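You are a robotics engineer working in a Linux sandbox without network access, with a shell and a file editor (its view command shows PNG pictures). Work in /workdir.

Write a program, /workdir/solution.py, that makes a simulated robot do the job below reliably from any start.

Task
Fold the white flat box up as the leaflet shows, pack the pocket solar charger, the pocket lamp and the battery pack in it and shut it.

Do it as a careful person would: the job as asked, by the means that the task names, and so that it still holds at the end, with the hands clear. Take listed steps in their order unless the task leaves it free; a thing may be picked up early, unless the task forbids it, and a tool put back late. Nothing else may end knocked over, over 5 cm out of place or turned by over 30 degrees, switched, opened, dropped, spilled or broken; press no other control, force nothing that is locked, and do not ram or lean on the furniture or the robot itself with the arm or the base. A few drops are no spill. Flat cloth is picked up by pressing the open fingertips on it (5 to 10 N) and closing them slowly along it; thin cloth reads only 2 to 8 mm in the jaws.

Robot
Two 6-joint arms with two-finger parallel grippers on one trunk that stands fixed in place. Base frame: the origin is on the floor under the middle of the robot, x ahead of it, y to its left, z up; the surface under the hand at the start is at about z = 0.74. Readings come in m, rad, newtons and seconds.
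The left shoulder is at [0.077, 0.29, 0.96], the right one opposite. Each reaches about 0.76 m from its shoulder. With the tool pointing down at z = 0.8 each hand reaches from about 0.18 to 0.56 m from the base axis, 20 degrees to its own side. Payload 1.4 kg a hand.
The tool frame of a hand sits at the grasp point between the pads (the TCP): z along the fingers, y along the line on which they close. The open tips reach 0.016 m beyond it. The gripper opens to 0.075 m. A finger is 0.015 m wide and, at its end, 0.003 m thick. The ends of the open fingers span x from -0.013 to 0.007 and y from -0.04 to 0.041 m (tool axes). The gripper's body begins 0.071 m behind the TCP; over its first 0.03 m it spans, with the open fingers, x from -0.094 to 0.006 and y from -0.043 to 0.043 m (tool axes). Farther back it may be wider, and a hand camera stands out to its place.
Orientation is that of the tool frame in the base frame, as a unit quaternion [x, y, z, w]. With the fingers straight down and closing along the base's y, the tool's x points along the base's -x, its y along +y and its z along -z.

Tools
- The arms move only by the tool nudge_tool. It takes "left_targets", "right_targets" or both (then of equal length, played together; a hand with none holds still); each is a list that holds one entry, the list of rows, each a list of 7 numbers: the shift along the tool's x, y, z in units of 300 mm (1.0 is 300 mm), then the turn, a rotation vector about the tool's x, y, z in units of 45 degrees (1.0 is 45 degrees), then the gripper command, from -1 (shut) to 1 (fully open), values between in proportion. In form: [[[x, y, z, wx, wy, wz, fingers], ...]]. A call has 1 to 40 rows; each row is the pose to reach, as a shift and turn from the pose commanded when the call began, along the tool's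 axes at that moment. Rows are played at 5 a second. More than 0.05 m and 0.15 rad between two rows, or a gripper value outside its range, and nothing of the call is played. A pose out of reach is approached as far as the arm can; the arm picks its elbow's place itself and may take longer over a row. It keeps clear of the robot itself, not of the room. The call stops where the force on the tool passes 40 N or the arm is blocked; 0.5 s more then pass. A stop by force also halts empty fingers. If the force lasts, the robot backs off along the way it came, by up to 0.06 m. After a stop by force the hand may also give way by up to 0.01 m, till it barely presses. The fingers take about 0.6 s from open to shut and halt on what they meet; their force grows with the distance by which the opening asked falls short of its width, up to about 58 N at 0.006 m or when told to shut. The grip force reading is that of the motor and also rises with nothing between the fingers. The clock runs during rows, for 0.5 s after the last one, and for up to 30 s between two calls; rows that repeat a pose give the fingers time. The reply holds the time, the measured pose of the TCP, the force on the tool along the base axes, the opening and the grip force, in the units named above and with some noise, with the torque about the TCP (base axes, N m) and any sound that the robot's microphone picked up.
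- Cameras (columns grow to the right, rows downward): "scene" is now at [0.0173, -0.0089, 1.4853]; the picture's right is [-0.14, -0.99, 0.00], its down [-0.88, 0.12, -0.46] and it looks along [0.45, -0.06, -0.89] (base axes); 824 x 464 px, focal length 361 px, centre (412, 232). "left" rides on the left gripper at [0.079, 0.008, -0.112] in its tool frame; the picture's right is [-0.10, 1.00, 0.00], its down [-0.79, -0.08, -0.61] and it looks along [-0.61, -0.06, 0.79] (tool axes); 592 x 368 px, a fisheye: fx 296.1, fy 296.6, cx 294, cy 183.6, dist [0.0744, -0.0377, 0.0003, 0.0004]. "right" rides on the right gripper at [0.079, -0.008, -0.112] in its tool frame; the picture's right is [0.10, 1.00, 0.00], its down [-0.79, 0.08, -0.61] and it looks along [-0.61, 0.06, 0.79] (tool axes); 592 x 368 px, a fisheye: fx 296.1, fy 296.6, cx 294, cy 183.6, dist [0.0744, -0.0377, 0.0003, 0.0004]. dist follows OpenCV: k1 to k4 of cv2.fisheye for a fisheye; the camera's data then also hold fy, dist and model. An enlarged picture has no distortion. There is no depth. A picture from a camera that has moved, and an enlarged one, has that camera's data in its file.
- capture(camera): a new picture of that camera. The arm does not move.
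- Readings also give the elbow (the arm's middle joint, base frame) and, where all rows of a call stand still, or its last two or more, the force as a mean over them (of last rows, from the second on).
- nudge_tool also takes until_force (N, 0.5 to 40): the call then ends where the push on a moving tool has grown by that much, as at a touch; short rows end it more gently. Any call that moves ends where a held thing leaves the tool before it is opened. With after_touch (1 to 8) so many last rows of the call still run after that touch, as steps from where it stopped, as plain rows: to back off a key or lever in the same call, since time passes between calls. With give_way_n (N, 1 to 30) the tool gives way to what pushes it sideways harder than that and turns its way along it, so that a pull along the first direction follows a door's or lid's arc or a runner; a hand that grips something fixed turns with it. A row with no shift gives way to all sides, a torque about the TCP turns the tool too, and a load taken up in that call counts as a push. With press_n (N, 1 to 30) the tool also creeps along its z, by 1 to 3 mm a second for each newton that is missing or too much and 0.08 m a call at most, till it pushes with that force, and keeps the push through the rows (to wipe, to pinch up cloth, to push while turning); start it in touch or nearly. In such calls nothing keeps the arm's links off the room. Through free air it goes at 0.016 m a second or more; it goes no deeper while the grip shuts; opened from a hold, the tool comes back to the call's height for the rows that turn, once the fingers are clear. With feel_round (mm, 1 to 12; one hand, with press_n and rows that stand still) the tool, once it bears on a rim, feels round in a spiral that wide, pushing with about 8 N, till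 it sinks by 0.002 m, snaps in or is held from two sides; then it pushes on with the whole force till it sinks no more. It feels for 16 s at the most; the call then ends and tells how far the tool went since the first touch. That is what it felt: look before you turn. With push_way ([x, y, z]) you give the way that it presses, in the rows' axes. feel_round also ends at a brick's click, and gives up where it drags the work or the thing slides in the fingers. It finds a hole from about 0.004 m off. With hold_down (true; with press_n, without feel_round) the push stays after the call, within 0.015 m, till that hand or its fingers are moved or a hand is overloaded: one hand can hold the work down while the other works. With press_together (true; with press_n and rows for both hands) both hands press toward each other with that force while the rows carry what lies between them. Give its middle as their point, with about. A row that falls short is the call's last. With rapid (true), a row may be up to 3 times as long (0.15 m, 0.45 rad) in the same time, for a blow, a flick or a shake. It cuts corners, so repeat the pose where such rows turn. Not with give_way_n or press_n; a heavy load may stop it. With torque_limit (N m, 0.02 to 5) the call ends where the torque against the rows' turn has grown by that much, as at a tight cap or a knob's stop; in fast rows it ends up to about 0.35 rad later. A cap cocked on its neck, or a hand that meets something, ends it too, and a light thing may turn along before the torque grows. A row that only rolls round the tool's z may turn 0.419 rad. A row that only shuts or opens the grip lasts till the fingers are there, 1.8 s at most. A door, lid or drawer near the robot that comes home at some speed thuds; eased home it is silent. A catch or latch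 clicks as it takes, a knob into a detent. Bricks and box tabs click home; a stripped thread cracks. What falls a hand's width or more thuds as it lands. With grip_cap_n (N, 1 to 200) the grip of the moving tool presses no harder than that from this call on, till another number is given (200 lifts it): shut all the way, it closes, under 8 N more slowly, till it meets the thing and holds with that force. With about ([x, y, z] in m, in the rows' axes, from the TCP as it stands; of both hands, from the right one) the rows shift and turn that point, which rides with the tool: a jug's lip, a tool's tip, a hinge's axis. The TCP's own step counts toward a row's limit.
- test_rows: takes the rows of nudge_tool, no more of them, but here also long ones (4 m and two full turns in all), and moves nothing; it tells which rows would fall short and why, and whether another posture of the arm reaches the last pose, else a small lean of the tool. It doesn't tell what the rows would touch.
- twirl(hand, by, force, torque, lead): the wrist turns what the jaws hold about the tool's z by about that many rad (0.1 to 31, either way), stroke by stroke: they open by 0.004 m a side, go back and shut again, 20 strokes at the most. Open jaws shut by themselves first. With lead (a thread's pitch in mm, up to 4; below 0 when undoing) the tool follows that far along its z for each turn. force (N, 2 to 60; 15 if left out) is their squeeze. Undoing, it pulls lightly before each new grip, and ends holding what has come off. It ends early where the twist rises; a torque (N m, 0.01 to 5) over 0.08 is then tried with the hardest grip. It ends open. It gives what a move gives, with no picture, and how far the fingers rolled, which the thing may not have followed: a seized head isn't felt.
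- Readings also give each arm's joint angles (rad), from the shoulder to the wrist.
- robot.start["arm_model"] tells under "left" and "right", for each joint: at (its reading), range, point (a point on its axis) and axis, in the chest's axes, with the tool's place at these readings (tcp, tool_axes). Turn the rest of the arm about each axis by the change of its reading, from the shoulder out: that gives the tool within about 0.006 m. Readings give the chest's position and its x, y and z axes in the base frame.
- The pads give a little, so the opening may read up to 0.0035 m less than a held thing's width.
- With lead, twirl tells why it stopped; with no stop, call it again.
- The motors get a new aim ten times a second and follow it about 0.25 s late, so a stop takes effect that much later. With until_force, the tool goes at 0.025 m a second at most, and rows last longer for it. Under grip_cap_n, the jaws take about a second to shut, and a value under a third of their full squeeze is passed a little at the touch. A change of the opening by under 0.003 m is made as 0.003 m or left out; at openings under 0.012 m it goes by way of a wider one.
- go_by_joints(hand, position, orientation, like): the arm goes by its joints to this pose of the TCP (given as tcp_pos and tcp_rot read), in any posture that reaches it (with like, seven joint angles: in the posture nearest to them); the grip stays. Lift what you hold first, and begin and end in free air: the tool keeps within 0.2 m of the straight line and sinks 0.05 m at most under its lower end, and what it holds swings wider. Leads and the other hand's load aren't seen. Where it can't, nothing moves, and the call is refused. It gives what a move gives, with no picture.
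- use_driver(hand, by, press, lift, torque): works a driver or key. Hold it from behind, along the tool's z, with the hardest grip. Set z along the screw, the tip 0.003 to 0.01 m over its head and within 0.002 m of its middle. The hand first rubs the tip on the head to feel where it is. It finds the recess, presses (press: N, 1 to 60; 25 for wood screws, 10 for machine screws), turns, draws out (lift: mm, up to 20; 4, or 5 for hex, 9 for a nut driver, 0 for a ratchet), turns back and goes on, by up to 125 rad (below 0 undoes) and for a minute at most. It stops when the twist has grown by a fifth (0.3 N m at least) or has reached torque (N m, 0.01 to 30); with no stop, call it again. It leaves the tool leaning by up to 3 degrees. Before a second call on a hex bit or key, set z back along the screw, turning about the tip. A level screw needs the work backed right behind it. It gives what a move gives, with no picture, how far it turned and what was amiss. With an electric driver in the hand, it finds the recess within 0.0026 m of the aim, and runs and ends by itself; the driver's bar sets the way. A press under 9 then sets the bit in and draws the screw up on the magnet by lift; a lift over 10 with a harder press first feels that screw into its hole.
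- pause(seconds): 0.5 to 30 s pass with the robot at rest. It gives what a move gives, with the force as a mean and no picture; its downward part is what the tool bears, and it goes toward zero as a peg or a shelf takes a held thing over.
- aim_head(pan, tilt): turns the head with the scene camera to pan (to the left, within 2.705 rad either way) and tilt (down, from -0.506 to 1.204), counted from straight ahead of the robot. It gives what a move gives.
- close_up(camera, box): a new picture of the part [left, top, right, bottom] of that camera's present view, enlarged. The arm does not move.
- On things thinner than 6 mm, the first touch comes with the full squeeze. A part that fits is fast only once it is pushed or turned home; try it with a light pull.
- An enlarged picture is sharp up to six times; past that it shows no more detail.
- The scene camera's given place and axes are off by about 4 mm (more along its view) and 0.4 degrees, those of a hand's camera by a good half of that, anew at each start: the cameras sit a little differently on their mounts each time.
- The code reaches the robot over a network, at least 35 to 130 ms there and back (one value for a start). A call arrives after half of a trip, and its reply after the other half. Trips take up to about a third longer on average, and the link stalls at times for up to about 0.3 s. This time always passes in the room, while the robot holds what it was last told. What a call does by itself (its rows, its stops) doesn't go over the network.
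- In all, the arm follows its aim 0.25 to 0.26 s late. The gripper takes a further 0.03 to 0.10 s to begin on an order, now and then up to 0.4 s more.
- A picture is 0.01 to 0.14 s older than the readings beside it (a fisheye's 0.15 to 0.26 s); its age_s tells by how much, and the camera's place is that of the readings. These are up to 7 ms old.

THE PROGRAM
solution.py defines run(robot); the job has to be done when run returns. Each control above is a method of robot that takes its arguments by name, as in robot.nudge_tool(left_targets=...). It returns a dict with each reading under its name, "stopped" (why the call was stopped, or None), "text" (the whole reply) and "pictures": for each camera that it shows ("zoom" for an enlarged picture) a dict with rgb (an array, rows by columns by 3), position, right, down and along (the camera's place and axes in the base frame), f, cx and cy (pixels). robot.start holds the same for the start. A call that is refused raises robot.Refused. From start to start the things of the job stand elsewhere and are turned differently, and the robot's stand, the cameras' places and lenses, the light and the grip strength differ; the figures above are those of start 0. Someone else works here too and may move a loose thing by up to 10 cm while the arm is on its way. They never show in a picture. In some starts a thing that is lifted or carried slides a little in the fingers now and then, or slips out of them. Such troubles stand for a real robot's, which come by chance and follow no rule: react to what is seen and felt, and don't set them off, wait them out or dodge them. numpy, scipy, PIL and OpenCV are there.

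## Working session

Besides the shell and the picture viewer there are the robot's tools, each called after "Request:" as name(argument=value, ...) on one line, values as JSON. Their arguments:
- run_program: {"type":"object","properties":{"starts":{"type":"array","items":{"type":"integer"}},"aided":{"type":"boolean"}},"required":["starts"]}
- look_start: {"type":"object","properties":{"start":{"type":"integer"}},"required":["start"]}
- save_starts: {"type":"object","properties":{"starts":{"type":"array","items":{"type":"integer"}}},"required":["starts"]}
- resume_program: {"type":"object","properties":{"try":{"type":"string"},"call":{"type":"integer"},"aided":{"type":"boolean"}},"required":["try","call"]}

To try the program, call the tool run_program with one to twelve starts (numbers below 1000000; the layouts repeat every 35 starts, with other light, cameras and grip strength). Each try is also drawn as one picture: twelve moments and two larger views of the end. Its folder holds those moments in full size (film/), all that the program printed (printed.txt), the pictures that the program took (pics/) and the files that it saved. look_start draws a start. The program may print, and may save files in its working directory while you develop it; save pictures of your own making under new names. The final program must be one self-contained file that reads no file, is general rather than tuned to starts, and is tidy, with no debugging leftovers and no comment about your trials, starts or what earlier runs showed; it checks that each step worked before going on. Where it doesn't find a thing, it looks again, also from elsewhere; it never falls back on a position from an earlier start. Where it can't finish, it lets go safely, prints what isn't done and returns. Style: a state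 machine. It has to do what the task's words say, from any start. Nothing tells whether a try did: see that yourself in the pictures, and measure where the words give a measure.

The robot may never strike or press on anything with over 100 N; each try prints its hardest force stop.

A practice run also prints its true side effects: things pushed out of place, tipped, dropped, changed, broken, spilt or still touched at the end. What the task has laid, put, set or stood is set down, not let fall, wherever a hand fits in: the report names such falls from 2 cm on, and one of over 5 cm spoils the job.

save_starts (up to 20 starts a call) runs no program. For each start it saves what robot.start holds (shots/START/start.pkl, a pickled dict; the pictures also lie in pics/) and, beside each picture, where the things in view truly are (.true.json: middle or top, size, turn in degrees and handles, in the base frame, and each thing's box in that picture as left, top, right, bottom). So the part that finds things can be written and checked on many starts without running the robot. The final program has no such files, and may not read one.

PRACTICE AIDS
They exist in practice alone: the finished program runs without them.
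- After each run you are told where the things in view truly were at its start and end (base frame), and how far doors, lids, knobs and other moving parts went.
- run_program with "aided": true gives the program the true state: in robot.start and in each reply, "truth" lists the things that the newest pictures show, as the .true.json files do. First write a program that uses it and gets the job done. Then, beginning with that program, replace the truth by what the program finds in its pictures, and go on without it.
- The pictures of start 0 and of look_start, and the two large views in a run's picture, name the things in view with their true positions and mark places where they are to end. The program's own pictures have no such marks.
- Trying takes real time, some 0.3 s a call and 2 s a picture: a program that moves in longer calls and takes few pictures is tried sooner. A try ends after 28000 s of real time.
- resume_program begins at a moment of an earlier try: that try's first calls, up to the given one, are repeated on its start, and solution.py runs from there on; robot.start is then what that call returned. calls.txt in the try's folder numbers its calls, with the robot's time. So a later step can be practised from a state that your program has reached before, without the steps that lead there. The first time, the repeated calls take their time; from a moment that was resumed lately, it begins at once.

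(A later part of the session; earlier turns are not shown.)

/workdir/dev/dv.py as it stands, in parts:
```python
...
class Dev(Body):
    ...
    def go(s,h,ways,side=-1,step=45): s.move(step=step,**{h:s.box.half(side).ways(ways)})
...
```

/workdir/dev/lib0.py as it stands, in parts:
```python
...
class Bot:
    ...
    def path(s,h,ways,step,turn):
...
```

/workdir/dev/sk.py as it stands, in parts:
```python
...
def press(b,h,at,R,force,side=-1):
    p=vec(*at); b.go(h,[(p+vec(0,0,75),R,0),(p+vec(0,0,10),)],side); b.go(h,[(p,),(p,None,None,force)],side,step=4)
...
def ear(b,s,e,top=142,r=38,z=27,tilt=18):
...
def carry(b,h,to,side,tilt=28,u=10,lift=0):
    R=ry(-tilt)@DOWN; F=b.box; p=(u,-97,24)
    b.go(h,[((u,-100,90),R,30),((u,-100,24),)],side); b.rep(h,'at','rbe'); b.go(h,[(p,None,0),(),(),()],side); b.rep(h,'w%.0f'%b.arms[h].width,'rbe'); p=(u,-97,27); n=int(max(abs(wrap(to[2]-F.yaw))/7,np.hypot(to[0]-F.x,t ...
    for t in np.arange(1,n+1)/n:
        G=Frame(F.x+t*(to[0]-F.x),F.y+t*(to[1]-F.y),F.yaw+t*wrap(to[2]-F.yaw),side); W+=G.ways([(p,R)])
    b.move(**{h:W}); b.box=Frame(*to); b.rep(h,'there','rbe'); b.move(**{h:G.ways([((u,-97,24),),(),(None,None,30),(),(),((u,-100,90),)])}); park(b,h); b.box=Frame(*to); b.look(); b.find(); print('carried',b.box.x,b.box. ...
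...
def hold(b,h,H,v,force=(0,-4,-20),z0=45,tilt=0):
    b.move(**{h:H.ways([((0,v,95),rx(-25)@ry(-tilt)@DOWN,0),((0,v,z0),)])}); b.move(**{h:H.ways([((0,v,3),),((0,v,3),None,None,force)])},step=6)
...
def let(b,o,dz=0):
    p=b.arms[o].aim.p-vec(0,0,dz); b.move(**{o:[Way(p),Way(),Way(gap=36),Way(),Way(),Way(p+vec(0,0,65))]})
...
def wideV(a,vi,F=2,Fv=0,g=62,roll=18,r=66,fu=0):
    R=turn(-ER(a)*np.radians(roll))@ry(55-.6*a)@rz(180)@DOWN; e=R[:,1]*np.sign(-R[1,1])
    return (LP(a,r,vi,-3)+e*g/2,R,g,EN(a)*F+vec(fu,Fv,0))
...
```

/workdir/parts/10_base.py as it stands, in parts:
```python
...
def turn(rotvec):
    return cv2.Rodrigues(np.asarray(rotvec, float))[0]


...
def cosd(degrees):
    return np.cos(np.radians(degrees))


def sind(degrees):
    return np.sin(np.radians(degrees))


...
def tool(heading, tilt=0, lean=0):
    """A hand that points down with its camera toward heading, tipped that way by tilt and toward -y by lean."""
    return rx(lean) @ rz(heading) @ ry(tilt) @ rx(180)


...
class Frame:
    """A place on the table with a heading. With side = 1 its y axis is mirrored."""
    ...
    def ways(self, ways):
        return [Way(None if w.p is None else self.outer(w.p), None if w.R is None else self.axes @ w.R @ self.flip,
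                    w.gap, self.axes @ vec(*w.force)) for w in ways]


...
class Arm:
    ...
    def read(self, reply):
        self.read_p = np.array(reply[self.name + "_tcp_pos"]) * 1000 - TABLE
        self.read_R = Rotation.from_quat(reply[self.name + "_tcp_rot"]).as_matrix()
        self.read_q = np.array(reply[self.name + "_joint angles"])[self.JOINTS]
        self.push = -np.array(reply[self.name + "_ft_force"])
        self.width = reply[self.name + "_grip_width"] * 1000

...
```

```bash
cd /workdir; cat > parts/20_skills.py <<'EOF'


# ---------------------------------------------------------------------------------------------------- the skills
# A skill is a list of beats in the frame of the box. One hand works and the other may hold.

class Beat:
    """Ways for the working and the holding hand, played together, and what follows them.

    step: the longest stride. settle: the hands are in free air and correct their place. wait: seconds for a crease
    to take its set. jaws: the least and the most that the moved hand's jaws must read. leave: that hand goes to rest.
    """

    def __init__(self, work=(), hold=(), step=45, settle=False, wait=0, jaws=None, leave=False):
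        self.ways = ([Way(*w) for w in work], [Way(*w) for w in hold])
        self.step, self.settle, self.wait, self.jaws, self.leave = step, settle, wait, jaws, leave

    def but(self, work, hold):
        return Beat(work, hold, self.step, self.settle, self.wait, self.jaws, self.leave)


def within(frame, beats):
    return [b.but(*map(frame.ways, b.ways)) for b in beats]


def on_side(side, beats):
    """Skills are written for the box's right side (-1) and mirrored for its left (1)."""
    return within(Frame(0, 0, 0, side), beats)


def by_holder(beats):
    return [b.but(*b.ways[::-1]) for b in beats]


def still(rows, gap=None, force=(0, 0, 0)):
    return [(None, None, gap, force)] * rows


def set_of(bent):
    """The angle that a crease springs back to."""
    return 0.62 * (bent - 12)


CARD, DOUBLE_WALL, EAR = (1.0, 4.5), (6, 12), (36.2, 41)

Grip = namedtuple("Grip", "take carry let")


def grip_on_side(side, grip):
    return Grip(on_side(side, grip.take), Frame(0, 0, 0, side).ways([grip.carry])[0], on_side(side, grip.let))


def ear_grip(R):
    """One fingertip slides over the flat back wall until it drops into the slit, then the jaws take the ear."""
    def finger(v, z):
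        return vec(74, v - 27.3, z)

    p = vec(74, -119.8, 0)
    take = [Beat([(finger(-92, 90), R, 52), (finger(-92, 15),)], settle=True),
            Beat([(finger(-92, 4),), (finger(-92, 2), None, None, up(-3))], step=4),
            Beat([(finger(-107, 1), None, None, (0, -1.5, -3))] * 2, step=1.5),
            Beat([(p - (0, 7, 0), None, 42, up(-2))] + still(3, 35, up(-2)), jaws=EAR)]
    return Grip(take, Way(p + up(1), R, 35, up(-1)), [Beat([(p, None, 42), (), (), (p + up(90),)])])


def wall_grip(u, v, R, jaws):
    """A pinch on an upright wall of the tray."""
    p = vec(u, v, 27)
    take = [Beat([(p + up(70), R, 36), (p + up(32),)], settle=True), Beat([(p,)] + still(4, 0), step=16, jaws=jaws)]
    return Grip(take, Way(p + up(1.5), R, 0), [Beat([(p,), ()] + still(3, 36) + [(p + up(70),)])])


def ear_grips():
    return [grip_on_side(side, ear_grip(tool(heading, tilt)))
            for side in (-1, 1) for heading in (0, 180) for tilt in (8, 25)]


def side_grips(sides=(-1, 1), u=0):
    return [grip_on_side(side, wall_grip(u, -97, tool(heading, tilt), CARD))
            for side in sides for heading in (0, 180) for tilt in (5, 28)]


def front_grips():
    return [wall_grip(-53, v, tool(heading, tilt), DOUBLE_WALL)
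            for v in (-60, 60) for heading in (-90, 90) for tilt in (5, 28)]


def pinch_fold(start, top, heading, tilt):
    """Bend a pinched panel, whose crease is the x axis and which lies toward -y when flat, and let it go."""
    def at(angle, gap=0, push=2):
        return (0, -16 * cosd(angle), 1.5 + 16 * sind(angle)), tool(heading, tilt, 90 - angle), gap, up(-push)

    def arc(a, b):
        return np.linspace(a, b, int(abs(b - a) / 15) + 2)[1:]

    rest = set_of(top) + 2
    return [Beat([at(a) for a in arc(start, top)], wait=2.5),
            Beat([at(a, 0, 1) for a in arc(top, rest)] + [at(rest, 0, 0), at(rest, 30, 0), ()]
                 + [((0, -60 * cosd(rest), 60 * sind(rest)),), ((0, -60 * cosd(rest), 100),)])]


def fold_side(heading, tilt, angle=0):
    """Prise a side up by its back ear, take it by its faces and bend it far enough over to stand."""
    beats, crease = [], vec(74, -96.5, 1.5)
    if angle < 15:
        grip = ear_grip(tool(heading, tilt))

        def rolled(a, gap=35, back=0):
            return crease + rx(-a) @ vec(0, -23.3, back - 1.5), rx(-a) @ grip.carry.R, gap, up(-1 * (a > 0))

        beats = grip.take + [Beat([rolled(a) for a in (0, 12, 24, 36, 50)], wait=1.5),
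                             Beat([rolled(a) for a in (36, 25)] + [rolled(25, 42)] * 3 + [rolled(25, 42, 50)])]
        angle = 24
    start = max(angle, 45)
    R, along = tool(heading, tilt, 90 - start), vec(0, -cosd(start), sind(start))
    if angle < 45:
        reach = [((0, -62, 80), tool(heading, tilt, 15), 44), ((0, -62, 19), R), ((0, -14, 19),)]
    else:
        reach = [(along * 75 + up(50), R, 44), (along * 75,), (along * 18,)]
    pinch = [Beat(reach[:2], settle=True), Beat(reach[2:], step=12),
             Beat([(along * 16 + up(1.5), None, gap) for gap in (30, 16, 0, 0, 0, 0)], jaws=CARD)]
    return beats + within(Frame(0, -96.5, 0), pinch + pinch_fold(start, 152, heading, tilt))


def fold_ears(grip, ends, swing):
    """With the other side held, a fingertip sweeps the ears round their creases. End -1 is the front."""
    beats = by_holder(grip.take + [Beat([(*grip.carry[:3], up(-6))])])
    for end in ends:
        def at(a, z=24, clear=0):
            along, behind = vec(end * cosd(a), sind(a), 0), vec(end * sind(a), -cosd(a), 0)
            girth = 1.5 + (12.5 if a < 90 else 7.5) * abs(cosd(a)) + 5.5 * abs(sind(a))
            return (vec(end * 53.2, -97, z) + 35 * along + (girth + clear) * behind,
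                    tool(-90 + swing, np.interp(a, (60, 130), (28, 5))), 0)

        beats += [Beat([at(0, 90, 14), at(0, 56, 14)], settle=end == ends[0]),
                  Beat([at(0, 24, 14)] + [at(a) for a in np.linspace(0, 158, 13)], step=14, wait=2.5),
                  Beat([at(140), at(120, 30), at(100, 40, 3), at(90, 70, 5)])]
    return beats + [Beat([(at(90, 100)[0],)], leave=True)] + by_holder(grip.let)


def roll_front(grip, heading, tilt, press):
    """Raise the front wall, roll its top and the inner wall over the ears and squeeze them together."""
    def hand(lean):
        return ry(-lean) @ tool(heading, tilt)

    def raised(a, r=78):
        n = vec(sind(a), 0, cosd(a))
        return vec(-56.5 - r * cosd(a), 0, 1.5 + r * sind(a)) - 4 * n, hand(30), 0, 3 * n

    def far_finger(p, lean, gap, force):
        return vec(*p) - (gap / 2 + 1.5) * vec(cosd(lean), 0, sind(lean)), hand(lean), gap, force

    def rolled(a, lean, push, gap=44):
        n = vec(cosd(a), 0, -sind(a))
        return far_finger(vec(-55 + 32 * sind(a), 0, 48 + 32 * cosd(a)) - 3 * n, lean, gap, push * n)

    floor, holder = vec(32, 0, 3), ry(35) @ press
    return by_holder(grip.take) + [
        Beat([((-180, 0, 100), hand(35), 0), ((-178, 0, 14),)], [(grip.carry.p + up(30),)], settle=True),
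        Beat([((-170, 0, 0), None, 0, up(-1)), ((-140, 0, 0), None, 0, (1, 0, -1))], step=8),
        Beat((), [grip.carry], step=10)] + by_holder(grip.let) + [
        Beat((), [(floor + (15, 0, 85), holder, 0), (floor + up(10),)]),
        Beat((), [(floor,), (floor, None, 0, (-4, 0, -20))], step=4),
        Beat([raised(15, 80)] + [raised(a) for a in (30, 45, 60, 75, 90)], step=14),
        Beat([rolled(-10, 30, 3, gap) for gap in (10, 20, 32, 44)]),
        Beat([rolled(*x) for x in ((10, 28, 5), (30, 26, 6), (50, 24, 7), (70, 22, 7), (90, 20, 7), (90, 20, 7))]
             + [far_finger((-22, 0, 35), 15, 44, up(-7))] * 2 + [far_finger((-22, 0, 20), 8, 44, up(-6))] * 2, step=6),
        Beat([far_finger((u, 0, 20), gap / 8, gap, up(-push)) for gap, u, push in ((36, -26, 5), (26, -34, 4), (18, -40, 3))
              for _ in range(3)] + [((-52, 0, 18), hand(0), 0, up(-4))] * 6, jaws=DOUBLE_WALL),
        Beat(still(3, 36) + [((-53, 0, 100),)], [(floor,), (floor + (20, 0, 90),)])]


def lock_front(R):
    """Press the wall's top until the tabs snap into their slots."""
    p = vec(-50, 0, 48) + R[:, 0] * (3, 3, 0)
    return [Beat([(p + up(50), R, 0), (p + up(14),)], settle=True),
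            Beat([(p + up(2),)] + [(p, None, 0, (push / 12, 0, -push)) for push in (5, 10, 15, 20, 24, 28)], step=4,
                 wait=1),
            Beat([(p,), (p + up(55),)])]


def fold_edge(grip, crease, top, heading, tilt):
    """One hand lifts the tray, so that the other gets a wing or the flap between its jaws and can bend it."""
    beats = [Beat([((0, -62, 95), tool(heading, tilt, 20), 54), ((0, -58, 25), tool(heading, tilt, 42))], settle=True),
             Beat([((0, -12, 25),)], step=12),
             Beat([(None, None, gap) for gap in (40, 28, 16, 0, 0, 0, 0)], jaws=CARD),
             Beat([((0, -16 * sind(42), 1.5 + 16 * cosd(42)),)], step=8)]
    reach, slide, close, lower = within(crease, beats)
    return (by_holder(grip.take)
            + [reach.but(reach.ways[0], [(grip.carry.p + up(27),)]), slide, close,
               lower.but(lower.ways[0], [(grip.carry.p - up(2),)]), Beat((), grip.let[0].ways[0], leave=True)]
            + within(crease, pinch_fold(48, top, heading, tilt)))


def on_lid(a, r, v, depth):
    """A point r from the lid's crease and depth under the lid, with the back wall up and the lid bent by a."""
    return vec(56.5, v, 46.5) + r * vec(-sind(a), 0, cosd(a)) + depth * into_lid(a)


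def into_lid(a):
    return vec(-cosd(a), 0, -sind(a))


def astride(a, v, push, squeeze=0, pull=0, gap=62, roll=18):
    """One finger on the lid at v, the other down beside its right wing."""
    R = turn(np.radians(roll) * vec(sind(a), 0, -cosd(a))) @ tool(0, 55 - 0.6 * a)
    return on_lid(a, 66, v, -3) + R[:, 1] * gap / 2, R, gap, push * into_lid(a) + (-pull, squeeze, 0)


def shut_lid(flap, tilt, prop, plate_lean):
    """Raise the back wall and the lid, squeeze the wings in between the sides, tuck the flap in and press."""
    back_crease, wall = vec(56.5, 0, 1.5), vec(-53, 76, 30)

    def behind(lean):
        return ry(lean) @ tool(-90, tilt)

    def by_flap(a, gap, out=0):
        p = vec(148.1, 0, 0) + (17 + out) * vec(cosd(flap), 0, sind(flap))
        return back_crease + ry(-a) @ p, behind(90 - flap - a), gap, ry(-a) @ up(1.5 * (a > 0))

    def under_lid(a):
        n = vec(-sind(a), 0, cosd(a))
        return back_crease + (110 * cosd(a), -25, 110 * sind(a)) - 5 * n, behind(40), 0, 1.5 * n

    def plate(a, v, squeeze=0):
        R = turn(np.radians(18) * vec(-sind(a), 0, cosd(a))) @ tool(180, plate_lean)
        return on_lid(a, 62, v, 18), R, 0, (0, -squeeze, 0)

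    def tuck(a, bend, push, r=24, clear=3):
        out = a + 90 + bend
        n = vec(-sind(out), 0, cosd(out))
        return (on_lid(a, 103, 25, 0) + r * vec(cosd(out), 0, sind(out)) - clear * n, ry(-48) @ tool(-90), 0, push * n)

    holder = tool(-90, prop)
    away = -holder[:, 2]
    return [
        Beat([(by_flap(0, 36, 45)[0] + up(40), behind(90 - flap), 36), by_flap(0, 36, 34)],
             [(wall + 70 * away, holder, 30), (wall + 30 * away,)], settle=True),
        Beat((), [(wall,)] + still(4, 0) + still(1, 0, up(-8)), jaws=DOUBLE_WALL),
        Beat([by_flap(0, 36)] + [by_flap(0, 0)] * 4, jaws=CARD),
        Beat([by_flap(a, 0) for a in (12, 24, 36, 50)], step=30, wait=1.5),
        Beat([by_flap(36, 0), by_flap(26, 0)] + [by_flap(26, 36)] * 3 + [by_flap(26, 36, 45)]
             + [((250, -25, 140), behind(30), 0), ((250, -25, 14), behind(40)), ((180, -25, 14),)], step=35),
        Beat([under_lid(a) for a in (15, 30, 45, 60, 75, 90)]
             + [(on_lid(a, 66, -35, -3), behind(40), 0, 2 * into_lid(a)) for a in (12, 25)]
             + [astride(35, -52, 2.5, gap=gap) for gap in (0, 20, 40, 62)], step=20),
        Beat((), [(wall,)] + still(3, 30) + [(wall + 40 * away,), ((-50, 135, 110), plate(35, 0)[1], 0), plate(35, 125)],
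             settle=True),
        Beat([astride(35, -40, 2.5, 2)] + [astride(35, -29, 2.5, 5)] * 2, [plate(35, 107, 2)] + [plate(35, 95, 5)] * 2,
             step=6),
        Beat([astride(a, -29, 3, 5, 1) for a in (45, 54, 62, 62)], [plate(a, 95, 5) for a in (45, 54, 62, 62)], step=4),
        Beat([astride(62, -40, 3.5), astride(62, -52, 3.5)], [plate(62, 107), plate(62, 125)], step=10),
        Beat((), [((-60, 130, 120),), ((-110, 25, 110), tuck(59, 72, 0)[1]), tuck(59, 72, 0, clear=20)]),
        Beat([astride(61, -52, 3.5, pull=1)], [tuck(59, *x) for x in ((80, 0), (95, 1.5), (110, 2.5), (118, 3), (118, 3))],
             step=4),
        *[Beat([astride(a, -52, 5, pull=2)], [tuck(a - 2, 115, 3, r)], step=4) for a, r in ((68, 24), (73, 24), (79, 20))],
        Beat((), [((-80, 25, 64),), ((-100, 25, 120),)], leave=True),
        Beat([astride(85, -52, 5), astride(90, -52, 8), astride(90, -52, 10)], step=6, wait=1),
        Beat([astride(90, -52, 0), ((0, -85, 120),)], step=20)]
EOF
cat > dev/build.py <<'EOF'
import glob,sys
def build(out='/workdir/dev/full.py'):
    open(out,'w').write(''.join(open(f).read() for f in sorted(glob.glob('/workdir/parts/*.py'))))
if __name__=='__main__': build(*sys.argv[1:])
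EOF
python3 dev/build.py && python3 -c "
import sys; sys.path.insert(0,'dev')
from full import *
print(astride(35,-52,2)[0], astride(35,-52,2)[1].round(2))
import sk; print(sk.wideV(35,-52,2)[0],sk.wideV(35,-52,2)[1].round(2))
print(len(shut_lid(80,0,-13,22)),len(fold_side(180,10)))"
```

```text
[ 13.25432235 -81.48275201  96.79017337] [[ 0.81 -0.25 -0.52]
 [-0.11 -0.95  0.29]
 [-0.57 -0.18 -0.8 ]]
[ 13.3 -81.5  96.8] [[ 0.8 -0.2 -0.5]
 [-0.1 -0.9  0.3]
 [-0.6 -0.2 -0.8]]
18 11
```

```bash
cd /workdir; ls; ls parts dev; wc -l parts/*.py; cat dev/build.py; cat parts/10_base.py
```

```text
dev
parts
pics
runs
shots
solution.py
start0
tab.py
dev:
__pycache__
bot1.py
bot2.py
build.py
c1.py
cal1.py
cal2.py
cal3.py
chk.py
ck
core.py
dv.py
e1.py
e10.py
e11.py
e12.py
e13.py
e14.py
e15.py
e16.py
e17.py
e18.py
e19.py
e2.py
e20.py
e21.py
e22.py
e23.py
e24.py
e25.py
e26.py
e27.py
e28.py
e29.py
e3.py
e30.py
e31.py
e32.py
e33.py
e34.py
e35.py
e36.py
e37.py
e38.py
e39.py
e4.py
e40.py
e41.py
e42.py
e43.py
e44.py
e45.py
e46.py
e47.py
e48.py
e49.py
e5.py
e50.py
e51.py
e52.py
e53.py
e54.py
e55.py
e56.py
e57.py
e58.py
e59.py
e6.py
e60.py
e61.py
e62.py
e7.py
e8.py
e9.py
fric.py
full.py
g1.py
geo.py
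ik.py
kin0.py
lib0.py
model0.py
mont.py
plan1.py
plan2.py
qerr.py
rays.py
rays2.py
reach.py
rect.py
sk.py
stiff.py
survey.py

parts:
10_base.py
20_skills.py
  335 parts/10_base.py
  258 parts/20_skills.py
  593 total
import glob,sys
def build(out='/workdir/dev/full.py'):
    open(out,'w').write(''.join(open(f).read() for f in sorted(glob.glob('/workdir/parts/*.py'))))
if __name__=='__main__': build(*sys.argv[1:])
"""Fold a flat mailer box, pack three things in it and shut it.

Lengths are in millimetres, angles in degrees and forces in newtons unless a name says otherwise. Places are in
the robot's base frame, with z counted from the table top. The box has its own frame: u runs from the middle of
its floor toward the lid, and v to the left of that.
"""
import itertools
import re
from collections import namedtuple

import cv2
import numpy as np
from scipy import ndimage, optimize, sparse
from scipy.sparse.csgraph import dijkstra
from scipy.spatial.transform import Rotation

TABLE = np.array([0, 0, 740.0])
HANDS = ("left", "right")
OTHER = {"left": "right", "right": "left"}


class Trouble(Exception):
    """A step did not go as planned."""


# ---------------------------------------------------------------------------------------------------- geometry

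def vec(*a):
    return np.array(a, float)


def unit(v):
    return np.asarray(v, float) / np.linalg.norm(v)


def turn(rotvec):
    return cv2.Rodrigues(np.asarray(rotvec, float))[0]


def turn_of(matrix):
    return Rotation.from_matrix(matrix).as_rotvec()


def rx(degrees):
    return turn([np.radians(degrees), 0, 0])


def ry(degrees):
    return turn([0, np.radians(degrees), 0])


def rz(degrees):
    return turn([0, 0, np.radians(degrees)])


def cosd(degrees):
    return np.cos(np.radians(degrees))


def sind(degrees):
    return np.sin(np.radians(degrees))


def wrap(degrees):
    return (degrees + 180) % 360 - 180


def up(height):
    return vec(0, 0, height)


MIRROR = np.diag([1.0, -1.0, 1.0])
TIP = up(16)


def tool(heading, tilt=0, lean=0):
    """A hand that points down with its camera toward heading, tipped that way by tilt and toward -y by lean."""
    return rx(lean) @ rz(heading) @ ry(tilt) @ rx(180)


Way = namedtuple("Way", "p R gap force", defaults=(None, None, None, (0, 0, 0)))
Way.__doc__ = "Fingertip place, hand orientation, opening and push. None keeps the former value."


class Frame:
    """A place on the table with a heading. With side = 1 its y axis is mirrored."""

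    def __init__(self, x, y, yaw, side=-1):
        self.pose = vec(x, y, yaw)
        self.origin = vec(x, y, 0)
        self.flip = MIRROR if side > 0 else np.eye(3)
        self.axes = rz(yaw) @ self.flip

    def outer(self, p):
        return self.origin + np.asarray(p, float) @ self.axes.T

    def inner(self, p):
        return (p - self.origin) @ self.axes

    def ways(self, ways):
        return [Way(None if w.p is None else self.outer(w.p), None if w.R is None else self.axes @ w.R @ self.flip,
                    w.gap, self.axes @ vec(*w.force)) for w in ways]


def spins(poses):
    """The rotation matrices of many poses (x, y, yaw)."""
    return Rotation.from_rotvec(np.radians(poses[:, 2:]) * up(1)).as_matrix()


def placed(poses, points):
    """The points of a frame, for many poses of that frame."""
    return np.asarray(points, float) @ spins(poses).transpose(0, 2, 1) + (poses * (1, 1, 0))[:, None]


# ---------------------------------------------------------------------------------------------------- the arms

class Arm:
    """One arm: its kinematics, the errors of its readings, what it was last told and what it last read."""

    JOINTS = [0, 1, 3, 4, 5, 6]
    STIFFNESS = vec(80, 80, 80, 10, 10, 10) * 1000
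    FRICTION = vec(3.5, 5, 3, 3.5, 4, 3.5) / 1000

    def __init__(self, name, start):
        model = start["arm_model"][name]
        chest = np.array(start["chest position"]) * 1000 - TABLE
        self.name = name
        self.home = np.array(model["at"])[self.JOINTS]
        self.points = np.array(model["point"])[self.JOINTS] * 1000 + chest
        self.axes = np.array([unit(a) for a in np.array(model["axis"])[self.JOINTS]])
        self.limits = np.array(model["range"])[self.JOINTS]
        self.tcp = np.array(model["tcp"]) * 1000 + chest
        u, _, v = np.linalg.svd(np.array(model["tool_axes"]).T)
        self.tool = u @ v
        self.errors = np.zeros(18)
        self.read(start)
        self.gap = self.width
        self.restart()

    def read(self, reply):
        self.read_p = np.array(reply[self.name + "_tcp_pos"]) * 1000 - TABLE
        self.read_R = Rotation.from_quat(reply[self.name + "_tcp_rot"]).as_matrix()
        self.read_q = np.array(reply[self.name + "_joint angles"])[self.JOINTS]
        self.push = -np.array(reply[self.name + "_ft_force"])
        self.width = reply[self.name + "_grip_width"] * 1000

    def restart(self):
        """Take the measured pose as the commanded one, as the robot does after a stop."""
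        self.told = (self.read_p, self.read_R)
        self.q = self.joints()
        self.heading = np.zeros(6)
        self.aim = Way(*self.true_tip(self.q), self.gap, np.zeros(3))

    def anchor(self):
        """Commands are relative and drift: in free air, take up what the readings differ from the plan."""
        p, R = self.chain(self.q)[:2]
        self.told = (self.told[0] + 0.8 * (self.read_p - p), turn(0.8 * turn_of(self.read_R @ R.T)) @ self.told[1])

    def chain(self, q):
        R, t, points, axes = np.eye(3), np.zeros(3), [], []
        for point, axis, angle in zip(self.points, self.axes, q - self.home):
            points.append(R @ point + t)
            axes.append(R @ axis)
            step = turn(axis * angle)
            t, R = t + R @ (point - step @ point), R @ step
        return R @ self.tcp + t, R @ self.tool, np.array(points), np.array(axes)

    def inverse(self, p, R, q, offset=0):
        for _ in range(40):
            at, facing, points, axes = self.chain(q + offset)
            miss = np.r_[p - at, 200 * turn_of(R @ facing.T)]
            if np.linalg.norm(miss) < 0.02:
                break
            J = np.r_[np.cross(axes, at - points).T, 200 * axes.T]
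            step = np.linalg.solve(J.T @ J + 10 * np.eye(6), J.T @ miss)
            q = np.clip(q + step * min(1, 0.4 / abs(step).max()), *self.limits.T)
        return q, np.linalg.norm(miss)

    def joints(self):
        return self.inverse(self.read_p, self.read_R, self.read_q)[0]

    def true_tip(self, q, errors=None):
        """Errors: six joint offsets, shift and turn of the arm's foot, shift and turn of its camera."""
        e = self.errors if errors is None else errors
        p, R = self.chain(q + e[:6])[:2]
        mount, foot = turn(e[9:12]), self.points[0]
        return foot + e[6:9] + mount @ (p + R @ TIP - foot), mount @ R

    def tip(self):
        return self.true_tip(self.joints())

    def solve(self, p, R, q):
        e = self.errors
        mount, foot = turn(e[9:12]), self.points[0]
        return self.inverse(foot + mount.T @ (p - R @ TIP - e[6:9] - foot), mount.T @ R, q, e[:6])

    def plan(self, ways, step):
        """Commands that lead the fingertip through the ways, allowing for the joints' softness and friction."""
        commands, last, q, heading = [], self.aim, self.q, self.heading
        for way in ways:
            way = Way(*(np.asarray(old if new is None else new, float) for old, new in zip(last, way)))
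            spin = turn_of(last.R.T @ way.R)
            n = int(np.ceil(max(np.linalg.norm(way.p - last.p) / step, np.linalg.norm(spin) / 0.135,
                                np.linalg.norm(way.force - last.force) / 5, 1) - 1e-9))
            for share in np.arange(1, n + 1) / n:
                p, force = last.p + share * (way.p - last.p), last.force + share * (way.force - last.force)
                before = q
                q, miss = self.solve(p, last.R @ turn(spin * share), q)
                if miss > (6 if share == 1 else 30):
                    raise Trouble("the %s hand cannot reach %s" % (self.name, p.round()))
                heading = np.clip(heading + (q - before) / self.FRICTION, -1, 1)
                at, R, points, axes = self.chain(q)
                lead = np.cross(axes, at + R @ TIP - points) @ force / self.STIFFNESS + heading * self.FRICTION
                commands.append((*self.chain(np.clip(q + lead, *self.limits.T))[:2], float(way.gap)))
            last = way
        return commands, (last, q, heading)

    def rows(self, commands):
        p, R = self.told
        return [[*map(float, R.T @ (q - p) / 300), *map(float, turn_of(R.T @ S) / (np.pi / 4)),
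                 float(np.clip(gap / 37.5 - 1, -1, 1))] for q, S, gap in commands]

    def posture(self, p, R):
        """For many fingertip poses: the degrees left to the nearest joint limit, and the arm's corners."""
        upper, fore, foot = 264, 252.3, self.points[0] + self.errors[6:9]
        wrist = p - R @ vec(44, 0, 182.3)
        swing = np.arctan2(wrist[..., 1] - foot[1], wrist[..., 0] - foot[0])
        out = np.stack([np.cos(swing), np.sin(swing), 0 * swing], -1)
        across = np.cross(up(1), out)
        pitch = np.arctan2((R[..., 2] * out).sum(-1), R[..., 2, 2]) % (2 * np.pi)
        link = out * np.sin(pitch)[..., None] + up(1) * np.cos(pitch)[..., None]
        pivot = np.cross(across, link)
        knuckle, shoulder = wrist - 74 * link, foot + 20 * out + up(40.9)
        span = knuckle - shoulder
        bend = np.arccos(np.clip(((span ** 2).sum(-1) - upper ** 2 - fore ** 2) / (2 * upper * fore), -1, 1))
        lift = (np.arctan2((span * out).sum(-1), span[..., 2])
                - np.arctan2(fore * np.sin(bend), upper + fore * np.cos(bend)))
        q = np.stack([-swing, lift, bend + 0.2405, pitch - lift - bend - 0.2405,
                      np.arccos(np.clip(-(R[..., 2] * across).sum(-1), -1, 1)),
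                      np.arctan2((R[..., 1] * pivot).sum(-1), (R[..., 0] * pivot).sum(-1))], -1) - self.errors[:6]
        room = np.minimum(np.minimum(q - self.limits[:, 0], self.limits[:, 1] - q).min(-1), (bend - 0.35) / 2)
        elbow = shoulder + upper * (out * np.sin(lift)[..., None] + up(1) * np.cos(lift)[..., None])
        return np.degrees(room), (shoulder, elbow, knuckle, wrist, pivot)

    RADII = vec(9, 9, 15, 15, 38, 38, 33, 17, 10, 34, 34, 42, 36, 40, 45, 60, 50, 50, 55)

    def balls(self, p, R, gap, corners):
        """The middles of the balls that stand for the hand and the arm."""
        shoulder, elbow, knuckle, wrist, pivot = corners
        hand = vec((-3, gap / 2, -6), (-3, -gap / 2, -6), (-10, gap / 2, -32), (-10, -gap / 2, -32), (-25, 0, -85),
                   (-70, 0, -85), (-44, 0, -130), (85, 0, -136), (30, 0, -136))
        arm = [wrist + 10 * pivot, wrist - 45 * pivot] + [knuckle + k * (elbow - knuckle) for k in (0, .25, .5, .75)]
        arm += [elbow + k * (shoulder - elbow) for k in (0, .3, .6, .9)]
        return np.concatenate([p[..., None, :] + hand @ np.swapaxes(R, -1, -2), np.stack(arm, -2)], -2)

    def rest(self):
        """A pose beside the table's middle, out of the head camera's view of it."""
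        side = np.sign(self.points[0][1])
        return Way(self.points[0] * (1, 1, 0) + vec(190, 165 * side, 190), tool(180 + 40 * side), 60)


def between(a, b, share):
    return a[0] + share * (b[0] - a[0]), a[1] @ turn(share * turn_of(a[1].T @ b[1])), b[2]


def strides(a, b):
    return int(np.ceil(max(np.linalg.norm(b[0] - a[0]) / 49, np.linalg.norm(turn_of(a[1].T @ b[1])) / 0.148, 1)))


class Body:
    """Both arms behind one interface."""

    def __init__(self, robot):
        self.robot = robot
        self.arms = {h: Arm(h, robot.start) for h in HANDS}
        self.clicks = 0

    def call(self, name, **arguments):
        try:
            reply = getattr(self.robot, name)(**arguments)
        except self.robot.Refused as refusal:
            raise Trouble("%s was refused: %s" % (name, refusal))
        if "left_tcp_pos" in reply:
            for arm in self.arms.values():
                arm.read(reply)
        self.clicks += sum(line.count("click") for line in reply["text"].split("\n") if "heard" in line)
        return reply

    def wait(self, seconds):
        self.call("pause", seconds=seconds)

    def settle(self, hands):
        for _ in range(2):
            for h in hands:
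                self.arms[h].anchor()
            self.move({h: [Way()] for h in hands})

    def move(self, ways, step=45):
        """Lead the fingertips through their ways together. A hand without ways keeps its pose and its push."""
        plans = {h: self.arms[h].plan(w, step) for h, w in ways.items() if w}
        count = max(len(commands) for commands, _ in plans.values())
        standing = {h: (*arm.told, arm.gap) for h, arm in self.arms.items()}
        todo = {h: plans[h][0] + plans[h][0][-1:] * (count - len(plans[h][0])) for h in plans}
        stops = 0
        while count:
            rows, origin = {h: [] for h in todo}, []
            last = {h: self.arms[h].told for h in todo}
            for i in range(count):
                n = max(strides(last[h], todo[h][i]) for h in todo)
                far = max(np.linalg.norm(turn_of(self.arms[h].told[1].T @ todo[h][i][1])) for h in todo)
                if origin and (len(origin) + n > 40 or far > 2.9):
                    break
                for h in todo:
                    rows[h] += [between(last[h], todo[h][i], k / n) for k in range(1, n + 1)]
                    last[h] = todo[h][i]
                origin += [i] * n
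            reply = self.call("nudge_tool", **{h + "_targets": [self.arms[h].rows(rows[h])] for h in rows})
            done = origin[-1] + 1
            for h in rows:
                self.arms[h].told, self.arms[h].gap = last[h][:2], last[h][2]
            if reply["stopped"] or "out of reach" in reply["text"]:
                why = reply["stopped"] or "out of reach" + reply["text"].split("out of reach")[1].split("\n")[0]
                stops += 1
                if "force on the tool" not in why or stops > 1:
                    for arm in self.arms.values():
                        arm.restart()
                    raise Trouble(why)
                row = re.search(r"row (\d+)", why)
                done = origin[min(int(row.group(1)), len(origin)) - 1] if row else done - 1
                for h, arm in self.arms.items():
                    arm.told = (arm.read_p, arm.read_R)
                    todo.setdefault(h, [standing[h]] * count)
            todo, count = {h: commands[done:] for h, commands in todo.items()}, count - done
        for h, (_, state) in plans.items():
            self.arms[h].aim, self.arms[h].q, self.arms[h].heading = state
```

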